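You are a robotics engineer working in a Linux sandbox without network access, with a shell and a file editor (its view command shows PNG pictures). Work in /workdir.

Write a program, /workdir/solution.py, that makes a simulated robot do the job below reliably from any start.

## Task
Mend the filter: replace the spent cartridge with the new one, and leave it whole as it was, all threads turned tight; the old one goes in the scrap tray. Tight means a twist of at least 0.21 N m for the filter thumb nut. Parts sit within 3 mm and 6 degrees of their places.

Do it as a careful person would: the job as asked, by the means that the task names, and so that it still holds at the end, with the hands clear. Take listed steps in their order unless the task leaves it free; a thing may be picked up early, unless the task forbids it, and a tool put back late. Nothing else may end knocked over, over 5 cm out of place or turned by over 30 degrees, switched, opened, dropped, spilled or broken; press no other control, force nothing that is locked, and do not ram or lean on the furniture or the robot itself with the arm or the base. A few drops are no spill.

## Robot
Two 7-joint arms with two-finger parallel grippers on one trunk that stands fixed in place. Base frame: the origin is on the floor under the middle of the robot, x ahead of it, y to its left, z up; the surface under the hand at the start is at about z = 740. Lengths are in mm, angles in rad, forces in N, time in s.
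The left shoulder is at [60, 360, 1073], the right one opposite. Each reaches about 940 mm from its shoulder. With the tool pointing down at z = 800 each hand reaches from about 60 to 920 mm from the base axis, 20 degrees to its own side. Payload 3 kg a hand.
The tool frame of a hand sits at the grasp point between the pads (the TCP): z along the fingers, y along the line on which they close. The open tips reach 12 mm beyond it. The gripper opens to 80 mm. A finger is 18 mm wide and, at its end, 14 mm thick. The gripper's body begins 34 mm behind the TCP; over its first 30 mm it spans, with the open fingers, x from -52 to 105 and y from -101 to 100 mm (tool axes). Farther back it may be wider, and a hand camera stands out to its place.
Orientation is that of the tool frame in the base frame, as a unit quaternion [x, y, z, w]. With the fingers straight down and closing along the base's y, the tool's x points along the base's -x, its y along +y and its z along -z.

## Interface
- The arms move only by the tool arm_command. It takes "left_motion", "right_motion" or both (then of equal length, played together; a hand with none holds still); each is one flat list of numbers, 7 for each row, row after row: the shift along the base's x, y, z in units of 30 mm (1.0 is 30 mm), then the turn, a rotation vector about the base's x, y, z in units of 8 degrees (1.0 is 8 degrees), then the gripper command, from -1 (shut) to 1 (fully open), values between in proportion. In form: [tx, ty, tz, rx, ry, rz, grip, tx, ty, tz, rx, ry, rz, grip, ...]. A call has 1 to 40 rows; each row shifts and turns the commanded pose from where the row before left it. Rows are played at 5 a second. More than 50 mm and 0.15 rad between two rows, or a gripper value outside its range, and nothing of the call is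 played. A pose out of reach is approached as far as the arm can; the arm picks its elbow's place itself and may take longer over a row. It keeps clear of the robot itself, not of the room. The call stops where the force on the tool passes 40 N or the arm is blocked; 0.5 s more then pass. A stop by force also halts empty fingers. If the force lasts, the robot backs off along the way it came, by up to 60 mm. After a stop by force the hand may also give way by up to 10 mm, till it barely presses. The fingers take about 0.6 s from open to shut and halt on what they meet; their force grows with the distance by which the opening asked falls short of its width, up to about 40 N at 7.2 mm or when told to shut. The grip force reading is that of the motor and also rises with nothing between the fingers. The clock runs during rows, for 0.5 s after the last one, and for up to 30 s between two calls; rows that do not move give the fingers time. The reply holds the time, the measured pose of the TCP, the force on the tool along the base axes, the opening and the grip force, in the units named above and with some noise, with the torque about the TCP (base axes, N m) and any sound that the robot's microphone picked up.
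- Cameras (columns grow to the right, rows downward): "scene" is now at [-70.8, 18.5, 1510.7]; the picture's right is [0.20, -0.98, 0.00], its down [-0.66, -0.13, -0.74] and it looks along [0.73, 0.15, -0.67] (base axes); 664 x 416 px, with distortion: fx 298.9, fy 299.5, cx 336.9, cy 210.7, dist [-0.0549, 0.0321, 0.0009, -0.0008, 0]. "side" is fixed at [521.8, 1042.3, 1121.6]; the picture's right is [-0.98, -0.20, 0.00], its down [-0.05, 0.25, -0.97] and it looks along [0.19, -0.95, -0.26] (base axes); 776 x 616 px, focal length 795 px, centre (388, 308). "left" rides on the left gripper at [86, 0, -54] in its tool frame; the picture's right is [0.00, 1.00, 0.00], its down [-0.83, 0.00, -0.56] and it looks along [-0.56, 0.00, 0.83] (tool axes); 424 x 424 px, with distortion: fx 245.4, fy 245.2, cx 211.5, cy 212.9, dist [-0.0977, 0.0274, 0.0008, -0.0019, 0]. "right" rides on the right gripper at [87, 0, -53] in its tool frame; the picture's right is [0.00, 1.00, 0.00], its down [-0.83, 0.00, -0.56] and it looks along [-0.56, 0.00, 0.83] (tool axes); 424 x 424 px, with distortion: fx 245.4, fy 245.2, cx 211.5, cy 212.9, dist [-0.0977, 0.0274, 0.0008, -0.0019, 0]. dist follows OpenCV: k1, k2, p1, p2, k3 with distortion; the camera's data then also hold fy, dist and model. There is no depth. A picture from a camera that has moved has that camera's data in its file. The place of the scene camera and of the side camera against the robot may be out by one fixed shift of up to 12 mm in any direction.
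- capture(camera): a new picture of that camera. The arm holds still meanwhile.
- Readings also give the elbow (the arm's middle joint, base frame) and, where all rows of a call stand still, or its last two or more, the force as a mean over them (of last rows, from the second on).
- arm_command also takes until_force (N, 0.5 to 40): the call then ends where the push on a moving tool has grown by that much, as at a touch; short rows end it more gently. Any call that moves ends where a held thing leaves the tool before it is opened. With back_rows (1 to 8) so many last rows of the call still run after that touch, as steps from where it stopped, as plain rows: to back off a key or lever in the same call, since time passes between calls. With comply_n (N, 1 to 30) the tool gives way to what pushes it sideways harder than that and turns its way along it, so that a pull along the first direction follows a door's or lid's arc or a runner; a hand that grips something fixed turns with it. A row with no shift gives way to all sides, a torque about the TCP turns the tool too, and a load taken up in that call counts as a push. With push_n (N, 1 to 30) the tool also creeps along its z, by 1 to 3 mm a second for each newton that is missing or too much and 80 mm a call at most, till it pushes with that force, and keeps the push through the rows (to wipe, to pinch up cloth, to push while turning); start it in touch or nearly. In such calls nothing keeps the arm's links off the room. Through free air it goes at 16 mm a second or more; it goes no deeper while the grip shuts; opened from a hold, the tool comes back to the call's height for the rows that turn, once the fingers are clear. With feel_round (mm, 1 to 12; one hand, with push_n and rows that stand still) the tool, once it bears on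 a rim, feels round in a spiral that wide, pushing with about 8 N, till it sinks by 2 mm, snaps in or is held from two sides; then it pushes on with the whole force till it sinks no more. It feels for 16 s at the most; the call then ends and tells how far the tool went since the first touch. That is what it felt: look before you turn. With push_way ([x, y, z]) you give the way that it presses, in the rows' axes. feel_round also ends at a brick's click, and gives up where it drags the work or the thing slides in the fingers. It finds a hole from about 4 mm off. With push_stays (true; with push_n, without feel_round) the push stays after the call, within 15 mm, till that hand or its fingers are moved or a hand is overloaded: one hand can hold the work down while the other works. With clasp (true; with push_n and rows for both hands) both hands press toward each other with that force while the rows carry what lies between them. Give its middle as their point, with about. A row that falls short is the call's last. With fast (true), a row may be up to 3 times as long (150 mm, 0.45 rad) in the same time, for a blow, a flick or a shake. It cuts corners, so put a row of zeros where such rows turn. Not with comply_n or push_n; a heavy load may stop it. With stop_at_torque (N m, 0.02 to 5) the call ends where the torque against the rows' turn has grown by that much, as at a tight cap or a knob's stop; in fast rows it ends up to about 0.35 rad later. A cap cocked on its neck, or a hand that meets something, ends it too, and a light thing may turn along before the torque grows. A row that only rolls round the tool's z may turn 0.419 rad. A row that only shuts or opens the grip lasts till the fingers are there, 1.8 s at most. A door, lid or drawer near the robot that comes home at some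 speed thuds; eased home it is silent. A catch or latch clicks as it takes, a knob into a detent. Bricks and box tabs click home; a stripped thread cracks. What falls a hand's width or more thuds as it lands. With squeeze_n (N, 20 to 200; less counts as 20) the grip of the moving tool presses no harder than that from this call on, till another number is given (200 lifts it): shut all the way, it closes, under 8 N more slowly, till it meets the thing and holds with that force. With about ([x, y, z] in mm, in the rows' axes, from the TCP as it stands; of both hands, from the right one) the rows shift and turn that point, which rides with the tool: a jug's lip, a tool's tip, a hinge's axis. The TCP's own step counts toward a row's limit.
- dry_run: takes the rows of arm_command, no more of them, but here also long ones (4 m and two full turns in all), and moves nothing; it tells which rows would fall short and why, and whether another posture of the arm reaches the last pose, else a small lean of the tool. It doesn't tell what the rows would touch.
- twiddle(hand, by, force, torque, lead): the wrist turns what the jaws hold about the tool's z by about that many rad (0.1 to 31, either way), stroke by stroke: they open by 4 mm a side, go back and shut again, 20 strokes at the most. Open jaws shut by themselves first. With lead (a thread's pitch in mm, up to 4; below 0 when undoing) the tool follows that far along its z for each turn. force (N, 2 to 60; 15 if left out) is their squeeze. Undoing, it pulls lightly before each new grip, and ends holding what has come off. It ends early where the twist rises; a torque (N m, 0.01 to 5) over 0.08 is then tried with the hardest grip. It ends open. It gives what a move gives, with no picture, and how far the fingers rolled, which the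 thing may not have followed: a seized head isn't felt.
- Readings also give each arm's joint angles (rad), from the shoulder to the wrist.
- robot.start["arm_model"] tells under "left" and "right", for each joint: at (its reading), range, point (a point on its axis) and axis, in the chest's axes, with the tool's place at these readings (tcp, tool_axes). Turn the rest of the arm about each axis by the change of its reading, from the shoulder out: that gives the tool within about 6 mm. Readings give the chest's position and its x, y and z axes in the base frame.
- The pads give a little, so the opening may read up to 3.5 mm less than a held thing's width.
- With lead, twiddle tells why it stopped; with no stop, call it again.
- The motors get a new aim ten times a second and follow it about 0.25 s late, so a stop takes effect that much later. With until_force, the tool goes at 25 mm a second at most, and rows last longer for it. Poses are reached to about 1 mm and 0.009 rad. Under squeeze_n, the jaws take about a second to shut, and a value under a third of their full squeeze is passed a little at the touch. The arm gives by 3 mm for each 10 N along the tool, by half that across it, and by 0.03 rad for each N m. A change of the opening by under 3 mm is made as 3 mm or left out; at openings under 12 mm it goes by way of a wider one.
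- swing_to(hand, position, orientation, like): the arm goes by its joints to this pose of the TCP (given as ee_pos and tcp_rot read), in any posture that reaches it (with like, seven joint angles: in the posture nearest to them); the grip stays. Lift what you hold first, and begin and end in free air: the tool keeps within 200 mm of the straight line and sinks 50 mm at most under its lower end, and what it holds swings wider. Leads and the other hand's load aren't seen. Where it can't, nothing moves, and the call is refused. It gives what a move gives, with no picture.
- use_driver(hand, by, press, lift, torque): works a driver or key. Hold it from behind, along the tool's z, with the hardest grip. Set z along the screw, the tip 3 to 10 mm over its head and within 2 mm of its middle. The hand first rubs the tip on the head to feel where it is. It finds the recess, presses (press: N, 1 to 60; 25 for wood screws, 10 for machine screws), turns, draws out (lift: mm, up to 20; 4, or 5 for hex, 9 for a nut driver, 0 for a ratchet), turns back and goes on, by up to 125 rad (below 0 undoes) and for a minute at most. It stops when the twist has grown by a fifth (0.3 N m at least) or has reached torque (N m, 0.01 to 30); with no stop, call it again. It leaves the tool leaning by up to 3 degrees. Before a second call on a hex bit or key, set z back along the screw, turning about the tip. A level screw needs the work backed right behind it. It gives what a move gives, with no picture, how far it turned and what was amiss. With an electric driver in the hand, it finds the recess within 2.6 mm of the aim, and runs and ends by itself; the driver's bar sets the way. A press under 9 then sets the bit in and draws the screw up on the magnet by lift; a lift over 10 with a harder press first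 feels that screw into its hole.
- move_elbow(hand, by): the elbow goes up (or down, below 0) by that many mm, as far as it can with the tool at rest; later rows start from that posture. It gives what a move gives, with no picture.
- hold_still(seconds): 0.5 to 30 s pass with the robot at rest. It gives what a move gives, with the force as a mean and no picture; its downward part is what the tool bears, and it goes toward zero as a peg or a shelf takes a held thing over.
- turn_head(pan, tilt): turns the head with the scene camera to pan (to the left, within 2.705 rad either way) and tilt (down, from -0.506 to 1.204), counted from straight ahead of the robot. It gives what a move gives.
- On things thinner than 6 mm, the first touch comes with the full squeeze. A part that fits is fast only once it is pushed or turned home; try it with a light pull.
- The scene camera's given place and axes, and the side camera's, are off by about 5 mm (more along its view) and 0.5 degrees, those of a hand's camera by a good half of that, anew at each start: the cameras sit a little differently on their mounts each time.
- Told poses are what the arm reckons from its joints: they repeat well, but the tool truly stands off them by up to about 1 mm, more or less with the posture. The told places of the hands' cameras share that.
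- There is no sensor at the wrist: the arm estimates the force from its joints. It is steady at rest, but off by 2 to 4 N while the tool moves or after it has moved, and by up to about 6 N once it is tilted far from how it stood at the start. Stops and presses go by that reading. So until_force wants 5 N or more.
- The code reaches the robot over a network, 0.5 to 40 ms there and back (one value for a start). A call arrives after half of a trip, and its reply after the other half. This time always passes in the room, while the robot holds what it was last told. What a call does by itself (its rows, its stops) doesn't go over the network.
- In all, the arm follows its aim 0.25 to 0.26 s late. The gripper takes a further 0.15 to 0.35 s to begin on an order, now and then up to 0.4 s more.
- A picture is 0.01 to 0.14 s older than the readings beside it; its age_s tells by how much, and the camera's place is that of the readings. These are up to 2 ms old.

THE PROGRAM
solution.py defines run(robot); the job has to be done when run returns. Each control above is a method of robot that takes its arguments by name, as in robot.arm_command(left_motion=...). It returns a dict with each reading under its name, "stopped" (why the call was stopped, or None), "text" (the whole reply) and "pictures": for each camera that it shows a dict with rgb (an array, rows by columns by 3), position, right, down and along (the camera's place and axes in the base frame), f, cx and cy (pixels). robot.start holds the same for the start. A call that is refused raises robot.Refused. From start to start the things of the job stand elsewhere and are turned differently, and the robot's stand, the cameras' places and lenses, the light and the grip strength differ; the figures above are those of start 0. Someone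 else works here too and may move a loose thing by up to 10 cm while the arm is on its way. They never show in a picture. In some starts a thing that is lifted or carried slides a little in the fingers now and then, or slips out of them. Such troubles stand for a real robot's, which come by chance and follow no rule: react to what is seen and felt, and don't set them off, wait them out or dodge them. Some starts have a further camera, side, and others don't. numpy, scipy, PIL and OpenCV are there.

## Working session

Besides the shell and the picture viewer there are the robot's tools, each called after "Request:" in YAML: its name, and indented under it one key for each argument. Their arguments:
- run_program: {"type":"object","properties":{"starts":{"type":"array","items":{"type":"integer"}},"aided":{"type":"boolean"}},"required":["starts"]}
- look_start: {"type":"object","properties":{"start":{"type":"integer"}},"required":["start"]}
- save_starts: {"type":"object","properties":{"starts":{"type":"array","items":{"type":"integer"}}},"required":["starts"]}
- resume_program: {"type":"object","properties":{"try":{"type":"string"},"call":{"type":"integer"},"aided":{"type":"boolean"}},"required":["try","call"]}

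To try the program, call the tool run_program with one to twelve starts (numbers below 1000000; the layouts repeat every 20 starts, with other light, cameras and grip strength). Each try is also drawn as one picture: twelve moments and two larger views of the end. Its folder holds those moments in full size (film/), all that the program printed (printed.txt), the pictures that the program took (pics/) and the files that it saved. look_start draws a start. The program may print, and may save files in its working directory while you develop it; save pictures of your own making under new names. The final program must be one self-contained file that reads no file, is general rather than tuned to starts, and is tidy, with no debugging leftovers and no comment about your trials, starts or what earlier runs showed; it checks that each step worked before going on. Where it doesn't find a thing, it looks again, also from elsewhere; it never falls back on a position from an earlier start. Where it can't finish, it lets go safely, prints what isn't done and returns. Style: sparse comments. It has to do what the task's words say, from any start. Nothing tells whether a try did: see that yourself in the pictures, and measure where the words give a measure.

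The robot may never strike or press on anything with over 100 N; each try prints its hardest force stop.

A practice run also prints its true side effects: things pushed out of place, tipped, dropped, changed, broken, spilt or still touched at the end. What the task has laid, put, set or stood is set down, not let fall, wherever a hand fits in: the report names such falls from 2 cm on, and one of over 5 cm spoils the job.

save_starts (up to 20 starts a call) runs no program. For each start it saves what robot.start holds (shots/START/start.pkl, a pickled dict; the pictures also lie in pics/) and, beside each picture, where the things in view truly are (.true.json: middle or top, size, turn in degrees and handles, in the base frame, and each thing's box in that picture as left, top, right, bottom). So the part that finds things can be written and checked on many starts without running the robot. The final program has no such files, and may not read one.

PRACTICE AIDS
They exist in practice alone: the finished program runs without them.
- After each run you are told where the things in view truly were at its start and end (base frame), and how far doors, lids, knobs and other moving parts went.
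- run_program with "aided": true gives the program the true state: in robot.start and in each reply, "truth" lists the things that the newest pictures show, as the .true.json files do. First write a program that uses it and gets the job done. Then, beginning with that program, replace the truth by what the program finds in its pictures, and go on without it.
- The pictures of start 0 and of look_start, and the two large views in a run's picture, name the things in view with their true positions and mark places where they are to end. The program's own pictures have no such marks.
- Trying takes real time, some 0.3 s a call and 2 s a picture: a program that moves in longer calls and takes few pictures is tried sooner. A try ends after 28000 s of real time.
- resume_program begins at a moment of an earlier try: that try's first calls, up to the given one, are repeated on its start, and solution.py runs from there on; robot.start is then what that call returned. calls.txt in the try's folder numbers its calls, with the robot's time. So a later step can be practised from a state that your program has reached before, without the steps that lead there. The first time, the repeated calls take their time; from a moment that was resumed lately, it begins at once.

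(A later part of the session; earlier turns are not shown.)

```bash
cd /workdir && cat src/arm.py && cat build.sh && cat src/dev.py
```

```text
# ---------------------------------------------------------------- the arms

class Setback(Exception):
    """A step went wrong in a way that another attempt may mend."""


class OutOfReach(Setback):
    """The arm can't go where it was sent."""


class Slip(Setback):
    def __init__(self, part):
        super().__init__(f'the {part.name} slipped out')
        self.part = part


class Stuck(Exception):
    """The job can't be finished."""


def orientation(yaw, tilt, bank=0):
    """The tool points down, turned by yaw; a tilt swings its tips ahead and its camera down, a bank to the left."""
    return Rot.from_euler('XZY', [bank, yaw, -tilt], degrees=True) * Rot.from_quat([0, 1, 0, 0])


def turned(turn, pose, shift=0):
    return np.r_[turn.apply(pose[:3]) + shift, turn.apply(pose[3:])]


def hand_points(opening):
    """Points on the fingers, the gripper's body, its camera and its stem, in the tool frame."""
    body = [(x, y, -34 - 0.25 * abs(x)) for x in np.linspace(-52, 52, 11) for y in np.linspace(-101, 101, 21)]
    sides = [(x, y, z) for x in (-52, 52) for y in np.linspace(-101, 101, 17) for z in range(-106, -57, 12)]
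    camera = [(x, y, z) for x, z in ((66, -38), (80, -34), (93, -34), (105, -34), (108, -52), (112, -70), (95, -88))
              for y in range(-22, 23, 11)]
    fingers = [(x, side * (opening / 2 + y), z) for side in (-1, 1) for x in (-9, 0, 9)
               for y, z in ((0, 12), (7, 12), (14, 12), (0, -5), (15, -8), (23, -19), (32, -30))]
    stem = [(*58 * way[:2], z) for way in heading(np.arange(0, 360, 10)) for z in range(-280, -120, 12)]
    return np.array(body + sides + camera + fingers + stem)


HOUSING = np.array([(x, y, -np.sqrt(100 ** 2 - x * x - y * y))
                    for x in range(-99, 100, 11) for y in range(-99, 100, 11) if np.hypot(x, y) < 100])


class Arm:
    """One arm. Rows are relative, so it keeps the pose that was last asked for."""

    CAMERA = np.array([86.0, 0.0, -54.0])

    def __init__(self, robot, side):
        self.robot, self.side = robot, side
        self.sign = 1 if side == 'left' else -1
        self.shoulder = np.array([60.0, 360.0 * self.sign, 1073.0])
        self.home = np.array([330.0, 340.0 * self.sign, 1150.0])
        self.opening = 80.0
        self.mount = None
        self.part = self.hold = None
        self.slid = 0.0
        self.aim, self.balked = None, []
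        self.adopt(robot.start)

    def reading(self, name):
        return np.array(self.reply[f'{self.side}_{name}'], float)

    def adopt(self, reply):
        self.reply = reply
        self.at, self.turn = self.reading('ee_pos'), Rot.from_quat(self.reading('tcp_rot'))
        _, across, along = self.turn.as_matrix().T
        wound = self.bearing(self.at) + self.sign * np.degrees(self.reading('joint angles')[6])
        yaw = wound + (azimuth(across) - 90 - wound + 180) % 360 - 180
        self.angles = np.array([yaw, np.degrees(np.arctan2(along @ heading(yaw), -along[2]))])

    def bearing(self, point):
        return azimuth(point[:2] - self.shoulder[:2])

    def windings(self, point, *yaws):
        """The ways to write these yaws that the last joint can turn to."""
        bearing = self.bearing(point)
        return [y for yaw in yaws for y in (yaw - 360, yaw, yaw + 360) if -198 < self.sign * (y - bearing) < 110]

    def wrist(self, at, angles):
        """Where the last joint but one is at this pose of the tool."""
        along = orientation(*angles).apply(UP)
        flange = at[:3] - 207 * along
        return flange + 88 * unit(np.cross(np.cross(along, self.shoulder - flange), along))

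    def spans(self, at, angles, spare=0):
        return 260 < np.linalg.norm(self.wrist(at, angles) - self.shoulder) < 710 - spare

    def cramped(self, at, tilt):
        """Whether the wrist can't bend up enough for this tilt so near the shoulder. Only the left elbow may help."""
        reach = self.wrist(at, (self.bearing(at), tilt)) - self.shoulder
        span = np.linalg.norm(reach)
        forearm = np.degrees(np.arccos(-reach[2] / span) - np.arccos(min(span / 786 + 60.6 / span, 1))) - 12
        return tilt - forearm > (35 if self.side == 'left' else 30)

    def suits(self, at, tilt):
        return self.spans(at, (self.bearing(at), tilt), 5) and not self.cramped(at, tilt)

    def points(self, at, angles, opening=None, loaded=True):
        points = hand_points(self.opening if opening is None else opening)
        if loaded and self.part:
            points = np.r_[points, self.part.points(self.hold)]
        return np.r_[orientation(*angles).apply(points) + at, HOUSING + self.wrist(at, angles)]

    def rows(self, path, step, degrees=8):
        rows, at, turn = [], self.at, self.turn
        for point, angles in path:
            shift, spin = point - at, (orientation(*angles) * turn.inv()).as_rotvec(degrees=True)
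            n = int(np.ceil(max(np.linalg.norm(shift) / step, np.linalg.norm(spin) / degrees, 1)))
            rows += [[*shift / 30 / n, *spin / 8 / n]] * n
            at, turn = point, orientation(*angles)
        return rows

    def motion(self, rows):
        return {f'{self.side}_motion': [float(x) for row in rows for x in (*row, self.opening / 40 - 1)]}

    def reaches(self, path):
        """Whether the arm can go through these poses one after the other."""
        at, angles = self.aim = path[-1]
        balked = any(apart(at, a) < 25 and np.all(abs(angles - b) < (40, 6)) for a, b in self.balked)
        if balked or not all(self.spans(*pose) for pose in path):
            return False
        steps = []
        for (a, turn_a), (b, turn_b) in zip([(self.at, self.angles), *path], path):
            n = int(np.max(np.abs(np.subtract(turn_b, turn_a))) // 35) + 1
            steps += zip(np.linspace(a, b, n + 1)[1:], np.linspace(turn_a, turn_b, n + 1)[1:])
        try:
            return 'every row is in reach' in self.robot.dry_run(**self.motion(self.rows(steps, 2000, 90)))['text']
        except self.robot.Refused:
            return False

    def heed(self, reply):
        """Takes in the reply to a move; returns why the move was stopped, if it was."""
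        self.reply, stopped = reply, reply['stopped']
        slipped = self.part and (self.reading('gripper_width') < 8 or 'left the tool' in (stopped or ''))
        if stopped or slipped:
            self.adopt(reply)
        if slipped:
            lost, self.part = self.part, None
            raise Slip(lost)
        return stopped

    def send(self, rows, **options):
        """Plays rows; True if a touch or a feel ended them."""
        for first in range(0, len(rows), 40):
            stopped = self.heed(self.robot.arm_command(**self.motion(rows[first:first + 40]), **options))
            if stopped and ('feel_round' in options or 'as was asked' in stopped):
                return True
            if stopped:
                raise Setback(stopped)
        return False

    def follow(self, path, step=30, **options):
        """Goes through (point, angles) poses; True if a touch ended it."""
        goal, angles = path[-1]
        far = np.linalg.norm(goal - self.at) > 3
        if self.send(self.rows(path, step), **options):
            return True
        self.adopt(self.reply)
        slack = (self.turn * orientation(*angles).inv()).as_rotvec()
        if np.linalg.norm(self.at - goal) > 4 or np.linalg.norm(slack) > 0.05:
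            raise OutOfReach(f'the {self.side} arm fell short')
        self.at = goal + 0.5 * far * (self.at - goal)
        self.turn = Rot.from_rotvec(0.5 * far * slack) * orientation(*angles)
        self.angles = np.array(angles, float)
        return False

    def unbank(self, clear, upright):
        """Draws a level hand back and points it down again, even if its load slips meanwhile."""
        try:
            self.follow([clear, upright] if abs(self.turn.apply(UP)[2]) < 0.5 else [upright], 25)
        except Slip:
            self.follow([upright], 25)
        self.angles = self.angles[:2]

    def cruise(self, path, wary):
        """Follows a long path with the elbow up; the right one has a wall beside it and is watched all the way."""
        stage = 4 if self.side == 'right' else len(path)
        for first in range(0, len(path), stage):
            elbow = self.reading('elbow')
            aside = (elbow - self.shoulder) @ heading(self.bearing(self.at) - 90)
            winged = self.side == 'right' and (elbow[1] < -430 or aside > 70 and self.bearing(self.at) > 20)
            if winged or abs(aside) > 70 and not (first or self.part):
                with suppress(self.robot.Refused):
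                    self.heed(self.robot.move_elbow(hand=self.side, by=200))
                    self.adopt(self.reply)
            if wary and winged and abs(self.reading('joint angles')[0]) > 1.3:
                raise OutOfReach('the shoulder is turning over')
            self.follow(path[first:first + stage], 11 if self.part else 33)

    def twisted(self):
        """Whether the upper arm or the forearm has rolled far from its usual posture."""
        return np.max(np.abs(self.reading('joint angles')[[2, 4]])) > 1.5

    def swing(self, at, angles):
        """Goes through free air by its joints, to end in its usual posture."""
        out = self.sign * np.radians(self.bearing(at))
        like = [-out, 0, 0, 2.4, 0, 1, self.sign * np.radians(angles[0]) - out]
        try:
            stopped = self.heed(self.robot.swing_to(hand=self.side, position=at.tolist(), like=like,
                                                    orientation=orientation(*angles).as_quat().tolist()))
        except self.robot.Refused as refusal:
            raise OutOfReach(str(refusal))
        self.adopt(self.reply)
        if stopped:
            raise Setback(stopped)

    def lift(self, by, step=15):
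        self.follow([(self.at + by * UP, self.angles)], step)

    def lower(self, goal, step):
        """Goes down to the goal or to a touch, which it tries twice; returns how far it stayed above the goal."""
        touched = np.inf
        while self.follow([(goal, self.angles)], step, until_force=7):
            above = self.at[2] - goal[2]
            if above < 1 or touched - above < 1.5:
                return above
            touched = above
            self.lift(2.5)
            step = min(step, 1.5)
        return 0.0

    def jaws(self, opening, squeeze=40):
        if opening:
            self.part = self.hold = None
        self.opening = opening
        self.send([[0] * 6], squeeze_n=squeeze)
        return self.reading('gripper_width')

    def grasp(self, part, pose):
        """Notes that the shut fingers hold this part."""
        self.part, self.slid = part, 0.0
        self.hold = turned(self.turn.inv(), pose - np.r_[self.at, 0, 0, 0]) * [1, 0, 1, 1, 0, 1]
        self.hold[3:] = unit(self.hold[3:])

    def twiddle(self, **options):
        self.adopt(self.robot.twiddle(hand=self.side, **options))
        self.opening = float(self.reading('gripper_width'))
        return self.reply['stopped']

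    def look(self, close=False):
        """A picture; what is close lies in the hand's shade, where its colour can't be trusted."""
        pic = self.robot.capture(camera=self.side)['pictures'][self.side]
        return View(pic, np.zeros(6) if self.mount is None else self.mount, self.reading('gripper_width'), not close)
#!/bin/bash
cd /workdir
cat src/core.py src/arm.py src/job.py > final.py
if [ "$1" = final ]; then cp final.py solution.py; else cat final.py src/dev.py $1 > solution.py; fi
python -c "import solution"


# ================================================================ development harness
import pickle, sys, traceback, time, random
np.set_printoptions(precision=1, suppress=True, linewidth=200)
_T, _LOG, _J, _MOV = {}, [], {}, []
_NM = {'thumb nut': 'filter thumb nut', 'bowl': 'filter bowl', 'board': 'filter parts board'}
def _truth(th): return _T.get(_NM.get(th.name, th.name))
def _err(th, pose=None):
    pose = th.pose if pose is None else pose
    if pose is None: return f'{th.name}: none'
    t = _truth(th); s = f'{th.name} {pose[:3]} lean {lean_of(pose):.0f} az {azimuth(pose[3:]):.0f}'
    return s + (f" err {pose[:3] - t['centre']} true tilt {t['tilt']}" if t else '')
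def _clock():
    j = _J['job']; return max(a.reply['clock'] for a in j.arms)
_OUT = None
def _say(*a): print(f'[{_clock():6.0f}]', *a, file=_OUT, flush=True)
_print = print
def print(*a, **k):
    if 'file' not in k: _print(*a, file=_OUT, flush=True)
    _print(*a, **k)
class _Robot:
    def __init__(s, r): s._r = r; s.Refused = r.Refused; s.start = r.start; s.drop = None
    def __getattr__(s, n):
        f = getattr(s._r, n)
        def g(**k):
            if n == 'arm_command' and s.drop is not None and _J['job'].arm.part:
                arm = _J['job'].arm; key = arm.side + '_motion'; rows = np.reshape(k[key], (-1, 7))
                d = np.cumsum(np.linalg.norm(rows[:, :3], axis=1) * 30)
                if d[-1] > s.drop and 'until_force' not in k:
                    i = int(np.searchsorted(d, s.drop)); rows = rows[:i + 3].copy(); w = (arm.reading('gripper_width') + 12) / 40 - 1
                    rows[max(i - 1, 0):, 6] = min(w, 1); s.drop = None
                    r = f(**{key: rows.ravel().tolist()}); r['stopped'] = 'the held thing left the tool'; _say('INJECTED drop of', arm.part.name, r[arm.side + '_ee_pos'])
                    return r
                s.drop -= d[-1]
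            r = f(**k)
            for t in r.get('truth', []): _T[t['name']] = t
            if n not in ('capture', 'dry_run'): _MOV.append((r['clock'], sys._getframe(1).f_code.co_name, {h: (r[h + '_ee_pos'], r[h + '_joint angles'], r[h + '_elbow'], r[h + '_ft_force'], r[h + '_gripper_width']) for h in ('left', 'right')}))
            if n == 'move_elbow': _say('ELBOW', k['hand'], np.round(_MOV[-2][2][k['hand']][2]), np.round(_MOV[-1][2][k['hand']][2]))
            if n == 'swing_to': _say('SWING', k['hand'], _MOV[-2][2][k['hand']][:2])
            if n == 'capture':
                fr = sys._getframe(1); tags = []
                while fr and len(tags) < 6:
                    if fr.f_code.co_name not in ('look', 'peer', 'w', 'persist', 'run', '_run'): tags.append(fr.f_code.co_name + (':' + fr.f_locals['part'].name if getattr(fr.f_locals.get('part'), 'name', None) else ''))
                    fr = fr.f_back
                j = _J['job']; b = j.bench
                _LOG.append(dict(tag=' '.join(tags[:2]), pic=r['pictures'][k['camera']], truth=r.get('truth'), all=dict(_T), w=float(j.arm.reading('gripper_width')), hand=k['camera'], mount=j.arm.mount,
                                 p=j.arm.reading('ee_pos'), q=j.arm.reading('tcp_rot'), hold=j.arm.hold, clock=_clock(), stack=[p.name for p in b.stack],
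                                 poses={t.name: None if t.pose is None else t.pose.copy() for t in (b.board, b.head, b.tray, *b.parts)}))
            elif n == 'dry_run':
                if 'every row' not in r['text']: _say('  dry:', r['text'][:110].replace('\n', ' '))
            elif (r.get('stopped') and 'as was asked' not in r['stopped']) or 'heard' in r.get('text', ''):
                h = _J['job'].arm.side; _say('  stop:', n, r['stopped'], r[h + '_ee_pos'], r[h + '_ft_force'], [l for l in r['text'].split('\n') if 'heard' in l])
            return r
        return g
def _wrap(cls, name, show):
    f = getattr(cls, name)
    def w(self, *a, **k):
        r = f(self, *a, **k); m = show(self, r, *a)
        if m: _say(name, m)
        return r
    setattr(cls, name, w)
_wrap(Job, 'calibrate', lambda j, r: f'{j.arm.side} {j.arm.mount[:3]} {np.degrees(j.arm.mount[3:]).round(2).tolist()} {_err(j.bench.head)}')
_wrap(Job, 'examine', lambda j, r, p, g: f'#{len(_LOG)} {r} {_err(p)}')
_wrap(Job, 'weigh', lambda j, r, p, v, m: f'  {r.score:.2f} lean {lean_of(r.pose):.0f}')
_wrap(Job, 'examine_rod', lambda j, r, p: f'#{len(_LOG)} {r} {_err(p)} head {j.bench.head.pose[:2]}')
_wrap(Job, 'height_on_rod', lambda j, r, p, v: f'  {r.score:.2f} rise {r.pose[2] - p.seat:.0f}' if len(v) == 3 else None)
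_wrap(Job, 'choose_grasp', lambda j, r, p, *w: f'  {j.arm.side} ' + ('none' if r is None else f'{r.at} {r.angles} open {r.opening:.0f}'))
_wrap(Job, 'check_hold', lambda j, r: f'  {j.arm.hold[:3]} {j.upright_tilt():.1f}' + (f" true {j.arm.turn.inv().apply(_truth(j.arm.part)['centre'] - j.arm.reading('ee_pos'))}" if _T else ''))
_wrap(Job, 'placing', lambda j, r, *a: f'  {r[0]} {r[1]}')
_wrap(Arm, 'lower', lambda a, r, g, s: f'  above {r:.1f} z {a.at[2]:.1f} F {a.reading("ft_force")}' if r else None)
_wrap(Job, 'twist', lambda j, r: _J.setdefault('tw', []).append(round(float(r), 2)))
_wrap(Job, 'pull_tight', lambda j, r: f"{r} {_J.pop('tw')}")
_wrap(Job, 'turn_over', lambda j, r: f'{j.arm.side} {j.arm.hold}')
_lifted = Job.lifted
def _lift(self, part):
    _lifted(self, part); n = _J.setdefault('n', {}); n[part.name] = n.get(part.name, 0) + 1
    self.robot.drop = _J['rng'].uniform(*_DROPS[part.name, n[part.name]]) if (part.name, n[part.name]) in _DROPS else None
Job.lifted = _lift
_DROPS = {}
_run = run
def run(robot):
    global _OUT; _OUT = open('dev.txt', 'w')
    init = Job.__init__
    def keep(self, r): init(self, r); _J['job'] = self
    Job.__init__ = keep; _J['rng'] = random.Random(str(robot.start['left_ee_pos']) + str(_DROPS))
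    for t in robot.start.get('truth', []): _T[t['name']] = t
    t0 = time.process_time()
    try: _run(_Robot(robot))
    except Exception: print(traceback.format_exc()[-1500:])
    finally:
        pickle.dump(_LOG, open('log.pkl', 'wb')); pickle.dump(_MOV, open('mov.pkl', 'wb')); print('cpu', round(time.process_time() - t0), 'pics', len(_LOG))
        sys.stdout.flush()
```

```bash
cd /workdir && sed -n 1,420p src/job.py
```

```text
# ---------------------------------------------------------------- the job

TIGHT = 0.25  # N m, a margin over the 0.21 that is asked for
ALL_ROUND = np.arange(-180, 180, 15.0)
TILTS = (0, 45, -45, 20, -20, 35, -35, -50, 10, -10, 55)
Grasp = namedtuple('Grasp', 'cost at angles width opening axis')


def release_tilt(part, tilt):
    """The tool's tilt for letting go of a part that is upright at `tilt`, and how far the part then leans."""
    stances, slack = (((0, 48), (90, 22), (180, 48)), 6) if part.tall else (((0, 22), (180, 22)), 70)
    for lean, highest in stances:
        wanted = tilt - lean * np.sign(tilt)
        chosen = np.clip(wanted, -50, highest)
        if abs(wanted - chosen) <= slack:
            return chosen, lean + abs(wanted - chosen)
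    return 0, np.inf


class Job:
    def __init__(self, robot):
        self.robot = robot
        self.bench = Bench()
        self.arms = [Arm(robot, 'left'), Arm(robot, 'right')]
        self.doubted = self.gauged = np.zeros(6)

    # ------------------------------------------------------------ getting about

    def travel(self, goal, angles, retries=2):
        """Takes the tool to the goal, or as near over it as is clear. A load goes low and slowly."""
        arm = self.arm
        n = int(max(apart(goal, arm.at) / 20, np.max(np.abs(angles - arm.angles)) / 7)) + 2
        points, turns = np.linspace(arm.at, goal, n), np.linspace(arm.angles, angles, n)
        need = np.array([p[2] + self.bench.rise(arm.points(p, a), 13, 19) for p, a in zip(points, turns)])
        if need.max() > 1200:
            raise OutOfReach('there is no clear way')
        need[1:], need[:-1] = np.maximum(need[1:], need[:-1]), np.maximum(need[:-1], need[1:])
        need = np.maximum(need, min(arm.at[2], goal[2]) if arm.part else points[:, 2])
        need[[0, -1]] = np.maximum(need[[0, -1]], points[[0, -1], 2])
        steps = np.arange(n)
        points[:, 2] = np.max(need - 25 * abs(steps[:, None] - steps), 1)
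        if points[0, 2] > arm.at[2] + 1:
            arm.lift(points[0, 2] - arm.at[2], 15 if arm.part else 25)
        try:
            arm.cruise(list(zip(points, turns))[1:], retries > 0)
        except OutOfReach:
            if not retries:
                raise
            self.untwist()
            self.travel(goal, angles, retries - 1)

    def untwist(self):
        """Rises into free air and brings the arm back to its usual posture there."""
        arm = self.arm
        with suppress(OutOfReach):
            arm.lift(max(self.bench.rise(arm.points(arm.at, arm.angles), 150, 70), 0), 25)
            arm.swing(arm.at, arm.angles)

    def retire(self):
        """Takes the empty hand out of the way, and the arm back to its usual posture."""
        with suppress(OutOfReach):
            self.travel(self.arm.home, np.zeros(2))
            if not self.arm.twisted():
                return
        self.arm.swing(self.arm.home, (0, 0))

    def use(self, arm, precisely=True):
        if arm is not self.arm:
            self.retire()
            self.arm = arm
        if precisely and arm.mount is None:
            self.calibrate()

    def peer(self, point, distance, slant, yaws=(0,)):
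        """A picture of the point from that distance and slant, at the first yaw that leaves the hand clear."""
        arm, options = self.arm, []
        arm.opening = 80.0
        ways = [(yaw, 0) for yaw in yaws if yaw in arm.windings(point, yaw)]
        for yaw, tilt in ways + [(arm.bearing(point), tilt) for tilt in (10, 20, 30, 40, 50)]:
            off = np.radians(max(slant - tilt, min(slant, 28)))
            sight = Arm.CAMERA + distance * np.array([-np.sin(off), 0, np.cos(off)])
            at = point[:3] - orientation(yaw, tilt).apply(sight)
            rise = max(self.bench.rise(arm.points(at, (yaw, tilt)), 13, 19), 0)
            if arm.spans(at + rise * UP, (yaw, tilt), 8):
                options.append((rise + len(options) + 3 * tilt, at, np.array([yaw, tilt], float)))
        if not options:
            raise OutOfReach(f'the {arm.side} hand can\'t get a look')
        self.travel(*min(options, key=lambda option: option[0])[1:])
        return arm.look()

    def overview(self):
        return self.peer(self.bench.place(-90, 0), 470, 26)

    def scene(self):
        return View(self.robot.capture(camera='scene')['pictures']['scene'])

    # ------------------------------------------------------------ finding things

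    def first_looks(self):
        yield self.scene()
        for self.arm in self.arms:
            yield self.peer(np.array([600.0, 120.0 * self.arm.sign, TABLE]), 500, 30)
            self.retire()
        for pan in (0.0, 0.5, -0.5):
            self.robot.turn_head(pan=pan, tilt=0.8)
            yield self.scene()

    def survey(self):
        bench = self.bench
        for self.arm in self.arms:
            self.retire()
        for view in self.first_looks():
            guess = best(bench.search(bench.head, view))
            if guess.score < POSSIBLE:
                continue
            self.use(min(self.arms, key=lambda arm: apart(arm.shoulder, guess.pose)), False)
            for shift in ([-90, 0, 0], [-110, 60, 0], [-110, -60, 0]):
                view = self.peer(guess.pose[:3] + shift, 490, 26)
                head = best(bench.search(bench.head, view, guess.pose))
                board = best(bench.search(bench.board, view, guess.pose))
                tray = best(bench.search(bench.tray, view))
                if min(head.score, board.score, tray.score) > LIKELY:
                    bench.put_head(head.pose)
                    bench.board.pose, bench.tray.pose = board.pose, tray.pose
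                    new = best(bench.search(bench.new, view))
                    bench.new.pose = new.pose if new.score > LIKELY else None
                    self.use(self.arm if bench.new.pose is None else self.arm_for(bench.new, bench.new.pose))
                    return
        raise Stuck('the filter, its board or the scrap tray was not found')

    def calibrate(self):
        """Finds how the hand's camera sits on its mount, from pictures of the filter from several sides."""
        arm, bench = self.arm, self.bench
        for _ in range(3):
            views = []
            for yaw, distance in ((0, 200), (65, 200), (65, 135), (0, 135), (-75, 135), (-75, 200)):
                slant = np.degrees(np.arcsin(Arm.CAMERA[0] / distance))
                yaw += 0.3 * arm.bearing(bench.head.pose)
                views.append(self.peer(np.r_[bench.head.pose[:2], 890], distance, slant, [yaw]))
                if len(views) == 1:
                    bench.track(bench.head, views[0], 2)
            tops = [part for part in bench.stack if part is not bench.bowl][-1:]
            head, slack = (self.gauged, 0.7) if apart(self.gauged, bench.head.pose) < 12 else (bench.head.pose, 5)

            def model(x):
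                for view in views:
                    view.remount(x[:6])
                edges = outline(bench.head.shape, views, x[6:12])
                for part in tops:
                    edges += outline(part.shape, views, np.r_[x[6:8], part.pose[2] + x[12], UP])
                return edges
            spread = [3, 3, 3, 0.01, 0.01, 0.01, slack, slack, 0, 0.1, 0.1, 0, 0.3]
            x = settle(model, np.r_[np.zeros(6), head, 0], spread, (12, 10, 8, 6, 4, 3, 2.5, 2.5))
            model(x)
            if min(agreement(bench.head.shape, view, x[6:12])[0] for view in views) > POSSIBLE:
                arm.mount, self.gauged = x[:6], np.r_[x[6:9], unit(x[9:12])]
                bench.put_head(self.gauged.copy())
                return
            bench.refresh(self.overview())
        raise Stuck('the filter can\'t be seen well enough')

    def examine(self, part, guess):
        """Two close looks at a part that lies loose; sets its pose if they agree."""
        bench = self.bench
        for aside in (0, 50, -50):
            views = [self.peer(guess, 150 + part.height, 16)]
            matches = bench.search(part, views[0], guess)
            if best(matches).score < POSSIBLE:
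                return False
            moved, guess = apart(matches[0].pose, guess), matches[0].pose
            if moved > 45:
                continue
            part.pose, lying = guess, 30 < lean_of(guess) < 150
            way = lying * azimuth(guess[3:]) + aside
            yaws = sorted(range(-90, 91, 30), key=lambda yaw: abs((yaw - way + 90) % 180 - 90))
            views.append(self.peer(guess, 112 + 0.8 * part.height, 44, yaws))
            views = [bench.unexplained(view, part) for view in views]
            matches = [m for m in matches if apart(m.pose, guess) < 30] + bench.search(part, views[1], guess, 30)
            score, part.pose = self.weigh(part, views, matches)
            worse, better = sorted(merit(part, view, part.pose) for view in views)
            if score > LIKELY and worse > POSSIBLE or better > SURE and worse > 0.2:
                if part is bench.bowl and lying:
                    self.find_closed_end(views)
                return True
            part.pose = None
        return False

    def find_closed_end(self, views):
        """Points the lying bowl's axis at its closed end, which is the bluer one."""
        pose = self.bench.bowl.pose
        top, foot = (rings(pose, [(r, z) for r in (9, 12, 16, 19)]) for z in (46, -46))
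        if sum(view.blue(top) - view.blue(foot) for view in views) < 0:
            pose[3:] *= -1

    def weigh(self, part, views, matches):
        """Of several readings of a part, the one that all views bear out best; it may lean on something."""
        resting = []
        for _, pose in matches:
            score, fitted = refine(part, views, pose, np.add(part.spread(pose), [0, 0, 0.7, 0, 0, 0]))
            fitted[2] = pose[2]
            resting.append(Match(score + part.handicap(fitted), fitted))
        resting.sort(key=lambda m: -m.score)
        plain, odd = resting[0], []
        for _, pose in resting[:5]:
            score, pose = refine(part, views, pose, [10, 10, 10, .4, .4, .4], (12, 10, 8, 6, 4, 3, 2.5))
            differs = abs(lean_of(pose) - lean_of(plain.pose)) > 7 or abs(pose[2] - plain.pose[2]) > 5
            if differs and self.bench.propped(part, pose):
                odd.append(Match(score + part.handicap(pose) - 0.07, pose))
        return best([plain, *odd])

    def veiled(self, view):
        """Whether the plate's yellow is dulled, as it is behind the bowl."""
        head = self.bench.head.pose
        near = azimuth(view.eye - head[:3])
        disc = np.r_[head[:2], self.bench.plate.seat - 3] + 17 * heading(near + np.arange(-80, 81, 10))
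        base = np.r_[head[:2], BASE] + 55 * heading(near + np.arange(-60, 61, 10))
        return view.blue(base) - view.blue(disc) < 0.8

    def height_on_rod(self, part, views):
        """The best match of a part that is threaded on the rod; its seat is favoured."""
        rises = np.arange(0, ROD_TOP + part.height / 2 - part.seat + 1)
        poses = self.bench.seated(part) + rises[:, None] * np.eye(6)[2]
        scores = np.mean([agreement(part.shape, view, poses) for view in views], 0)
        k = np.argmax(scores + 0.03 * (rises == 0))
        return Match(scores[k], poses[k])

    def examine_rod(self, part):
        """Looks at the filter from three sides; sets the part's pose if it is on the rod."""
        bench, views = self.bench, []
        for yaw, distance, slant in ((-55, 210, 30), (55, 190, 34), (0, 145, 38)):
            views.append(self.peer(np.r_[bench.head.pose[:2], 890], distance, slant, [yaw]))
            if len(views) == 1 and not bench.track(bench.head, views[0], 2):
                bench.refresh(self.overview())
                raise Setback('the filter is not where it was')
            part.pose = self.height_on_rod(part, views).pose
        head = refine(bench.head, views, bench.head.pose, bench.head.spread(bench.head.pose))
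        if head.score < POSSIBLE:
            raise Setback('the filter is not where it was')
        bench.put_head(head.pose)
        if part is bench.bowl:
            part.pose = self.seat_bowl() if sum(self.veiled(view) for view in views) > 1 else None
        else:
            match = self.height_on_rod(part, views)
            part.pose = match.pose if match.score > POSSIBLE else None
        return part.pose is not None

    def seat_bowl(self):
        """Feels for the top of the clear bowl. If it hangs on the rod's tip, centres it and lets it down."""
        arm, bench, bowl = self.arm, self.bench, self.bench.bowl
        seated = bowl.pose = bench.seated(bowl)
        top, axis = seated[2] + bowl.height / 2, seated[:3] * [1, 1, 0]
        for across in (0, 90, 0, 90, 0):
            angles = np.array([arm.bearing(seated) - across * arm.sign, 0])
            spot = axis - 18 * heading(angles[0]) + (top + 12 - 8) * UP
            self.travel(spot + 105 * UP, angles)
            arm.jaws(6)
            excess = arm.lower(spot, 5) - 8
            arm.lift(30)
            arm.jaws(80)
            if excess < 3:
                return seated if excess > -4 else None
            grip = axis + (seated[2] + bowl.grips[0]) * UP
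            arm.follow([(np.r_[axis[:2], arm.at[2]], angles)])
            arm.lower(grip + excess * UP, 5)
            arm.jaws(0, 20)
            arm.lower(grip, 1.5)
            arm.jaws(80)
            arm.lift(50)
        raise Setback('the bowl hangs askew on the rod')

    def lookouts(self):
        """Pictures that between them cover the table, and cover it again from the side."""
        places = (-260, 0), (-260, 280), (-260, -280), (60, -250), (60, 250), (-100, 400), (-100, -430), (230, -300)
        for yaw in (0, 50):
            yield self.overview()
            for back, left in places:
                point = self.bench.place(back, left)
                if apart(self.arm.shoulder, point) > 850:
                    self.use(min(self.arms, key=lambda arm: apart(arm.shoulder, point)), False)
                with suppress(OutOfReach):
                    yield self.peer(point, 380, 22, [yaw * np.sign(self.arm.bearing(point)), 0])

    def locate(self, part, goal):
        """Finds a part afresh, with the hand that is then to move it toward the goal."""
        bench, refuted = self.bench, []
        if self.arm.twisted():
            self.retire()
        if part in bench.stack:
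            self.use(self.arm_for(part, bench.seated(part), goal))
            if self.examine_rod(part):
                return
            bench.stack.remove(part)
        for count, view in enumerate(self.lookouts()):
            bench.refresh(view)
            guesses = [] if part.pose is None else [part.pose]
            part.pose = None
            for score, pose in bench.search(part, view):
                tries = sum(apart(pose, other) < 40 for other in refuted + 2 * guesses)
                if score > POSSIBLE and tries < 2:
                    guesses.append(pose)
            for guess in guesses[:2]:
                self.use(self.arm_for(part, guess, goal))
                with suppress(OutOfReach):
                    if self.examine(part, guess):
                        return
                part.pose = None
                refuted.append(guess)
            if count == 0 and len(bench.stack) == len(bench.under(part)):
                self.use(self.arm_for(part, bench.seated(part)))
                if self.examine_rod(part):
                    bench.stack.append(part)
                    return
        raise Stuck(f'the {part.name} was not found')

    def arm_for(self, part, pose, goal=None):
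        """The arm in use, unless the other one gets better to the part at that pose, or on from there to the goal."""
        tilt = -45 if part.tall and 30 < lean_of(pose) < 150 else part.tilt
        if goal is not None and apart(pose, goal) < 60 and part is self.bench.spent:
            tilt = 0

        def fitness(arm):
            def gets_to(target, tilt):
                return target is None or arm.spans(target[:3] + 20 * UP, (arm.bearing(target), tilt), 5)
            return (gets_to(pose, max(0.6 * tilt, 0)), gets_to(goal, 0.6 * part.tilt),
                    arm.suits(pose[:3] + 23 * UP, tilt), arm is self.arm)
        return max(self.arms, key=fitness)

    # ------------------------------------------------------------ taking

    def yaw_cost(self, point, yaw, tilt):
        return abs(yaw - self.arm.bearing(point) * abs(tilt) / 70) / 6

    def grasps(self, part, pose):
        """Ways to take a part at this pose; those are cheap from which it can well be stood up."""
        centre, axis, lean = pose[:3], pose[3:], lean_of(pose)
        level = not 12 < lean < 155
        ways = ALL_ROUND if level else azimuth(axis) + np.array([0, 180, 20, 200, -20, 160])
        for yaw, tilt in product(self.arm.windings(centre, *ways), TILTS):
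            skew = 0 if level else abs(axis @ heading(yaw + 90))
            upright_at = (tilt + np.degrees(np.arctan2(axis @ heading(yaw), axis[2])) * (lean > 12) + 180) % 360 - 180
            last_tilt, last_lean = release_tilt(part, upright_at)
            cost = 3 * last_lean * (abs(upright_at) < 175) + abs(last_tilt - part.tilt * (last_lean < 45))
            cost += abs(tilt) / 4 + self.yaw_cost(centre, yaw, tilt) + 600 * skew
            if tilt > 0 or abs(yaw - self.arm.bearing(centre)) > 90:
                cost += 600 * self.arm.cramped(centre + 23 * UP, abs(tilt))
            width, heights = 2 * part.radius, [np.interp(90 - abs(90 - abs(upright_at)), (0, 45), part.grips)]
            if lean > 155:
                heights[0] *= -1
            elif part.tall and last_lean > 45:
                heights = part.height * np.array([0.1, -0.1, 0.33, -0.33])
            elif part.tall or lean < 12 or abs(upright_at) < 25:
                width = part.width
            else:
                heights = [np.mean(part.profile[part.profile[:, 0] > part.radius - 1, 1])]
            for k, height in enumerate(heights if np.isfinite(cost) else []):
                yield Grasp(cost + 20 * k, centre + height * axis, np.array([yaw, tilt], float),
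                            width, width + 30 * skew, axis)

    def clear_grasps(self, part, pose, without=(), dearest=np.inf):
        """The grasps that have room, the cheapest first, with the fingers opened as far as there is room for."""
        arm, lean = self.arm, lean_of(pose)
        poses = [pose, pose * [1, 1, 1, -1, -1, -1]] if part.two_ended and lean > 25 else [pose]
        for grasp in sorted((g for pose in poses for g in self.grasps(part, pose)), key=lambda g: g.cost):
            if grasp.cost > dearest or not arm.spans(grasp.at, grasp.angles):
                continue
            for opening in np.minimum([grasp.opening + 26, grasp.opening + 12], 80):
                rise = self.bench.rise(arm.points(grasp.at, grasp.angles, opening, False), 4, 2, [part, *without])
                if rise < (8 if part.tall or 12 < lean < 155 else 2.5):
                    yield grasp._replace(at=grasp.at + max(rise, 0) * UP, opening=opening)
                    break

    def choose_grasp(self, part, *without):
        for grasp in self.clear_grasps(part, part.pose, without):
            if self.arm.reaches([(grasp.at + 70 * UP, grasp.angles), (grasp.at, grasp.angles)]):
                return grasp
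        return None

    def confirm(self, part):
        """Checks that a part is still there, unless a fresh search has already refuted that doubt."""
        thing = self.bench.head if part in self.bench.stack else part
        if apart(thing.pose, self.doubted) < 3:
            return
        view = self.arm.look(close=thing is part)
        seen = refine(thing, [view], thing.pose, [5, 5, 0, 0, 0, 0])
        if view.share(thing) > 0.7 and (seen.score < 0.4 or apart(seen.pose, thing.pose) > 4):
            self.doubted = thing.pose.copy()
            raise Setback(f'the {thing.name} has moved')

    def take(self, part):
        arm, bench = self.arm, self.bench
        if part is bench.nut and part in bench.stack:
            return self.unscrew()
        grasp = self.choose_grasp(part)
        if grasp is None:
            return self.make_room(part)
        arm.opening = grasp.opening
        self.travel(grasp.at + max(part.height - 30, 45) * UP, grasp.angles)
        self.confirm(part)
        if arm.lower(grasp.at, 5) > 3:
            raise Setback(f'the hand met something at the {part.name}')
        if part not in bench.stack:
            self.confirm(part)
        if abs(arm.jaws(0) - grasp.width + 1) > 4:
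            raise Setback(f'the fingers missed the {part.name}')
        part.pose[3:] = grasp.axis
        self.lifted(part)
        if abs(self.upright_tilt()) > 174:
            self.turn_over()

    def turn_over(self):
        """Passes the held part to the other hand, which takes it by its other end."""
        giver, part = self.arm, self.arm.part
        taker, = (arm for arm in self.arms if arm is not giver)

        def pose(arm, distance, bank=90):
            return (np.array([430.0, 50 + distance * arm.sign, 1000.0]),
                    np.array([90 * (arm is giver), 0, bank]) * -arm.sign)
```

```bash
cd /workdir && sed -n 420,790p src/job.py
```

```text
                    np.array([90 * (arm is giver), 0, bank]) * -arm.sign)
        taker.opening = min(part.width + 26, 80)
        try:
            for self.arm in (giver, taker):
                at, angles = pose(self.arm, 220, 0)
                self.travel(at, angles[:2])
                with suppress(OutOfReach):
                    self.arm.swing(at, angles)
        finally:
            self.arm = giver
        try:
            giver.follow([pose(giver, 160), pose(giver, giver.hold[2])], 25)
            taker.follow([pose(taker, 160), pose(taker, part.grips[0] + 35)], 25)
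            touched = taker.follow([pose(taker, part.grips[0])], 5, until_force=12)
            if touched or abs(taker.jaws(0, 20) - part.width) > 5:
                taker.jaws(80)
                raise Setback(f'the {part.name} could not be passed on')
            taker.grasp(part, turned(giver.turn, giver.hold, giver.at))
            giver.jaws(80)
            taker.jaws(0)
        finally:
            self.arm, idle = (giver, taker) if giver.part else (taker, giver)
            for arm in (idle, self.arm):
                arm.unbank(pose(arm, 160), pose(arm, 220, 0))
            self.arm, busy = idle, self.arm
            self.use(busy, False)

    def lifted(self, part):
        self.arm.grasp(part, part.pose)
        part.pose = None
        if part in self.bench.stack:
            self.bench.stack.remove(part)

    def make_room(self, part):
        """Moves away what keeps the hand from this part: another loose one, or the top of the filter."""
        bench = self.bench
        near = [p for p in bench.loose() if p is not part and apart(p.pose, part.pose) < 320]
        blocking = [p for p in near if self.choose_grasp(part, p)]
        if not blocking and self.choose_grasp(part, *near):
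            blocking = near
        for other in sorted(blocking, key=lambda p: apart(p.pose, part.pose)):
            if self.examine(other, other.pose) and self.choose_grasp(other):
                self.take(other)
                self.set_aside()
                break
        else:
            if bench.stack and part not in bench.stack and self.choose_grasp(part, *bench.stack):
                top = bench.stack[-1]
                self.persist(self.throw_out if top is bench.spent else self.take_off, top)
        raise Setback(f'there was no room to take the {part.name}')

    def grip_nut(self):
        arm, bench = self.arm, self.bench
        at = np.r_[bench.head.pose[:2], bench.nut.pose[2] + bench.nut.grips[0]]
        arm.opening = 48.0
        self.travel(at, np.array([arm.bearing(at) - 30 * arm.sign, 0]))
        if arm.lower(at, 5) > 3:
            raise Setback('the hand met something at the thumb nut')

    def unscrew(self):
        arm, nut = self.arm, self.bench.nut
        self.grip_nut()
        for force in (30, 30, 30, 40, 50, 60):
            stopped = arm.twiddle(by=-31.0, force=force, lead=-1.25)
            if stopped:
                break
        if 'come off' not in (stopped or '') or abs(arm.jaws(0) - nut.width) > 4:
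            raise Setback('the thumb nut did not come off')
        nut.pose = np.r_[arm.at - nut.grips[0] * UP, UP]
        self.lifted(nut)

    # ------------------------------------------------------------ putting down

    def upright_tilt(self):
        return np.degrees(np.arctan2(-self.arm.hold[3], -self.arm.hold[5]))

    def placing(self, spots, level, handy=False):
        """A pose of the tool that puts the held part down on one of the spots, if need be handy for the next grasp."""
        arm, part = self.arm, self.arm.part
        tilt, lean = release_tilt(part, self.upright_tilt())
        lying = 80 < lean < 100
        for spot in spots:
            def cost(yaw):
                axis = orientation(yaw, tilt).apply(arm.hold[3:])
                return abs(azimuth(axis)) if lying else self.yaw_cost(spot, yaw, tilt)
            for yaw in sorted(arm.windings(spot, *ALL_ROUND), key=cost)[:12]:
                angles = np.array([yaw, tilt])
                pose = turned(orientation(*angles), arm.hold)
                at = np.r_[spot[:2], level + part.rest(lean_of(pose))] - pose[:3]
                if handy and lying and not any(self.clear_grasps(part, pose + np.r_[at, 0, 0, 0], dearest=100)):
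                    continue
                if (self.bench.rise(arm.points(at, angles, part.width + 20, False), 6, 0) < 0.5
                        and arm.reaches([(at + 60 * UP, angles), (at, angles)])):
                    return at, angles
        return None, None

    def set_down(self, at, angles):
        arm, part = self.arm, self.arm.part
        self.travel(at, angles)
        if not 0 < arm.lower(at - (8 + arm.slid) * UP, 1.5) < 36 + arm.slid:
            raise Setback(f'the {part.name} did not come to stand')
        self.let_go()

    def let_go(self):
        arm, part = self.arm, self.arm.part
        part.pose = turned(arm.turn, arm.hold, arm.at)
        arm.jaws(min(arm.reading('gripper_width') + 26, 80))
        arm.lift(max(self.bench.rise(arm.points(arm.at, arm.angles), 20, 15), 15), 10)

    def free_spots(self, part, tilt=0, next_tilt=0):
        """Bare places before the board, the handiest for letting go and for taking again at these tilts first."""
        bench = self.bench
        spots = np.array([bench.place(*spot) for spot in product((-180, -210, -240, -270), range(-330, 331, 15))])
        room = [(bench.head.pose, 200), (bench.tray.pose, 170)]
        room += [(p.pose, 155 if p.tall or part.tall else 90) for p in bench.loose()]
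        if part.tall:
            visits = [(self.arm, bench.tray.pose)]
            if bench.new in bench.loose():
                visits.append((self.arm_for(bench.new, bench.new.pose), bench.new.pose))
            room += [(arm.wrist(at, (0.6 * arm.bearing(at), 45)), 125) for arm, at in visits]
        elif bench.bowl in bench.stack:
            room.append((self.free_spots(bench.bowl)[0], 155))
        cost = apart(spots, bench.head.pose) + sum(6 * np.maximum(wanted - apart(spots, at), 0) for at, wanted in room)
        cost += sum(4 * np.maximum(abs(apart(spots, arm.shoulder) - 560) - 180, 0) for arm in self.arms)
        cost += [1200 * (not self.arm.suits(spot + 60 * UP, tilt))
                 + 500 * (not any(arm.suits(spot + 60 * UP, next_tilt) for arm in self.arms)) for spot in spots]
        return spots[np.argsort(cost)][:40:4]

    def set_aside(self):
        """Puts the held part on a free spot, or else where the hand is."""
        arm, part = self.arm, self.arm.part
        tilt, lean = release_tilt(part, self.upright_tilt())
        spots = self.free_spots(part, tilt, -45 if 80 < lean < 100 else part.tilt)
        for attempt in range(3):
            at, angles = self.placing(spots, TABLE, handy=attempt == 0)
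            if at is not None:
                return self.set_down(at, angles)
            if attempt == 1:
                self.untwist()
        arm.lower(np.r_[arm.at[:2], TABLE], 2.5)
        self.let_go()
        raise Setback(f'there was no free place for the {part.name}')

    def scrap(self):
        arm, bench = self.arm, self.bench
        for _ in range(3):
            aim = bench.tray.pose[:3].copy()
            at, angles = self.placing([aim, aim + 15 * unit(arm.at - aim)], TRAY_FLOOR)
            if at is None:
                break
            self.travel(at - 110 * heading(angles[0]) + 70 * UP, angles)
            bench.track(bench.tray, arm.look(), 8)
            if apart(bench.tray.pose, aim) < 1:
                return self.set_down(at, angles)
        self.set_aside()

    # ------------------------------------------------------------ building up

    def check_hold(self):
        """Measures how far the part has slid down in the fingers."""
        arm, part = self.arm, self.arm.part
        turn = Rot.from_quat(arm.reading('tcp_rot'))
        slides = np.arange(-2, part.height / 2 + 12 + turn.apply(arm.hold[:3])[2] + part.tilt / 9, 0.5)
        if len(slides) < 12:
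            return
        poses = turned(turn, arm.hold, arm.reading('ee_pos')) - slides[:, None] * np.eye(6)[2]
        scores = agreement(part.shape[:1], arm.look(close=True), poses)
        if scores.max() > max(POSSIBLE, scores[slides <= 2].max() + 0.06):
            arm.slid += slides[scores.argmax()]
            arm.hold[:3] -= slides[scores.argmax()] * turn.inv().apply(UP)

    def over_rod(self, angles, foot):
        """Where the TCP is when the held part's foot is on the rod's axis at that height."""
        pose = turned(orientation(*angles), self.arm.hold)
        return np.r_[self.bench.head.pose[:2], foot + self.arm.part.height / 2] - pose[:3]

    def fit(self):
        """Threads the held part onto the rod."""
        arm, bench, part = self.arm, self.bench, self.arm.part
        seat = part.seat - part.height / 2 + 8 * (part is bench.nut)
        for yaw in sorted(np.arange(-90, 91, 15.0), key=lambda y: self.yaw_cost(bench.head.pose, y, part.tilt)):
            angles = np.array([yaw, part.tilt], float)
            low, high = self.over_rod(angles, seat), self.over_rod(angles, ROD_TOP + 20)
            if (bench.rise(arm.points(low, angles, part.width + 20, False), 2, 0) < 3
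                    and arm.reaches([(high, angles), (low, angles)])):
                break
        else:
            self.set_aside()
            raise Setback(f'the {arm.side} hand can\'t bring the {part.name} to the rod')
        self.travel(high - 3.4 * part.tilt * heading(yaw), angles)
        self.check_hold()
        bench.track(bench.head, arm.look(), 4 if part.tilt else 1.5)
        self.travel(self.over_rod(angles, ROD_TOP + 20), angles)
        if part.tilt:
            self.check_hold()
        for shift in (0, -4, 4):
            arm.follow([(self.over_rod(angles, min(self.foot(), ROD_TOP + 8)) + shift * heading(yaw), angles)], 10)
            if self.thread(seat):
                break
            arm.lift(6)
        else:
            raise Setback(f'the {part.name} did not go onto the rod')
        if part is bench.nut and self.foot() < part.seat - part.height / 2 + 2:
            raise Setback('the thumb nut slid past the thread')
        bench.stack.append(part)
        self.let_go()

    def thread(self, seat):
        """Lowers the held part to its seat, feeling round where it catches; True if it got past the rod's tip."""
        arm = self.arm
        past = seat + 9 if arm.part is self.bench.bowl else ROD_TOP - 6
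        for feels in range(4):
            if not arm.lower(arm.at - (self.foot() - seat + 12 + arm.slid) * UP, 2.5):
                raise Setback(f'the {arm.part.name} did not come to rest on the filter')
            if self.foot() > seat + 3:
                self.check_hold()
            if self.foot() < seat + 4 or feels >= (3 if self.foot() < past else 1):
                return self.foot() < past
            arm.send([[0] * 6] * 3, push_n=10, feel_round=5, push_way=[0, 0, -1])
            arm.adopt(arm.reply)
            arm.lift(1)

    def foot(self):
        arm = self.arm
        return turned(arm.turn, arm.hold, arm.at)[2] - arm.part.height / 2

    def run_down(self):
        """Screws the nut on until it bears; True if it is then at its seat."""
        arm, nut = self.arm, self.bench.nut
        self.grip_nut()
        for _ in range(5):
            if arm.twiddle(by=31.0, force=30, lead=1.25, torque=0.33):
                break
        arm.jaws(50)
        if not self.examine_rod(nut):
            raise Setback('the thumb nut is not on the rod')
        return nut.pose[2] - nut.seat <= 2

    def twist(self):
        """Rolls the tool a little clockwise and returns the torque that it then feels."""
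        self.arm.send([[0, 0, 0, 0, 0, -2.5 / 8]])
        return self.arm.reading('torque')[2]

    def pull_tight(self):
        """A last firm stroke; True if the nut resists it with more than the twist that the task asks for."""
        arm = self.arm
        self.grip_nut()
        idle = np.mean([self.twist() for _ in range(8)][1:])
        arm.jaws(0, 200)
        felt = [self.twist() - idle for _ in range(6)]
        while len(felt) < 14 and np.mean(felt[-5:]) < TIGHT:
            felt.append(self.twist() - idle)
        arm.jaws(50)
        arm.adopt(arm.reply)
        return np.mean(felt[-5:]) >= TIGHT

    # ------------------------------------------------------------ the steps

    def recover(self, setback=None):
        """Gets the hand empty and clear."""
        arm = self.arm
        if isinstance(setback, OutOfReach) and arm.aim:
            arm.balked = [*arm.balked[-2:], arm.aim]
        if arm.part:
            return self.set_aside()
        slip = isinstance(setback, Slip)
        arm.jaws(80 if slip else min(max(arm.opening, arm.reading('gripper_width') + 16), 80))
        with suppress(OutOfReach):
            arm.lift(max(min(990 - arm.at[2], 150), 0), 15)
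        if isinstance(setback, OutOfReach):
            self.retire()
        if slip and apart(arm.at, self.bench.head.pose) < 50:
            self.bench.stack.append(setback.part)

    def persist(self, step, *parts):
        """Repeats a step until it reports that it is done."""
        trouble = None
        for _ in range(12):
            try:
                if trouble:
                    self.recover(trouble)
                trouble = None
                if step(*parts):
                    return
            except Setback as setback:
                trouble = setback
                print('Setback:', setback)
        raise Stuck(trouble or 'it does not stay in place')

    def take_off(self, part):
        bench = self.bench
        self.locate(part, None)
        if part not in bench.stack and lean_of(part.pose) < 5 and apart(part.pose, bench.head.pose) > 150:
            return True
        self.take(part)
        upright = abs(self.upright_tilt() - part.tilt) < 3
        self.set_aside()
        return upright

    def throw_out(self, part):
        self.locate(part, self.bench.tray.pose)
        if part not in self.bench.stack and self.bench.in_tray(part):
            return True
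        self.take(part)
        self.scrap()

    def put_on(self, part):
        bench = self.bench
        self.locate(part, bench.seated(part))
        if part in bench.stack and part.pose[2] - part.seat < (12 if part is bench.nut else 3):
            return True
        lean = lean_of(part.pose)
        ready = part not in bench.stack and (lean < 4 or part.two_ended and abs(lean - 90) < 4)
        missing = [p for p in bench.under(part) if p not in bench.stack]
        if missing and ready and apart(part.pose, bench.head.pose) > 150:
            self.persist(self.put_on, missing[0])
            return False
        if ready and part.tilt:
            bench.track(bench.head, self.peer(bench.seated(part), 260, 19), 1)
        self.take(part)
        if ready and not missing and abs(self.upright_tilt() - part.tilt) < 3:
            self.fit()
        else:
            self.set_aside()
        return False

    def screw_on(self, part):
        if not self.put_on(part):
            return False
        if self.run_down():
            return self.pull_tight()
        self.persist(self.take_off, part)
        self.persist(self.take_off, self.bench.bowl)
        return False

    def steps(self):
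        b = self.bench
        return [('take off the thumb nut', self.take_off, b.nut), ('take off the bowl', self.take_off, b.bowl),
                ('take off the pressure plate', self.take_off, b.plate),
                ('put the spent cartridge in the scrap tray', self.throw_out, b.spent),
                ('fit the new cartridge', self.put_on, b.new), ('fit the pressure plate', self.put_on, b.plate),
                ('fit the bowl', self.put_on, b.bowl), ('screw the thumb nut tight', self.screw_on, b.nut),
                ('see that the spent cartridge is still in the tray', self.throw_out, b.spent)]

    def finish(self):
        """Leaves the hand empty and out of the way."""
        for _ in range(2):
            try:
                if self.arm.part or self.arm.opening < 20:
                    self.recover()
                return self.retire()
            except (Setback, Stuck, self.robot.Refused) as error:
                print('While clearing the hand:', error)


def run(robot):
    job = Job(robot)
    todo = job.steps()
    try:
        job.survey()
        while todo:
            job.persist(*todo[0][1:])
            todo.pop(0)
        print('The filter has its new cartridge and is tight; the spent one is in the scrap tray.')
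    except (Setback, Stuck, robot.Refused) as error:
        print(f'Stopped, because {error}. Not done:', '; '.join(name for name, _, _ in todo))
    job.finish()
```

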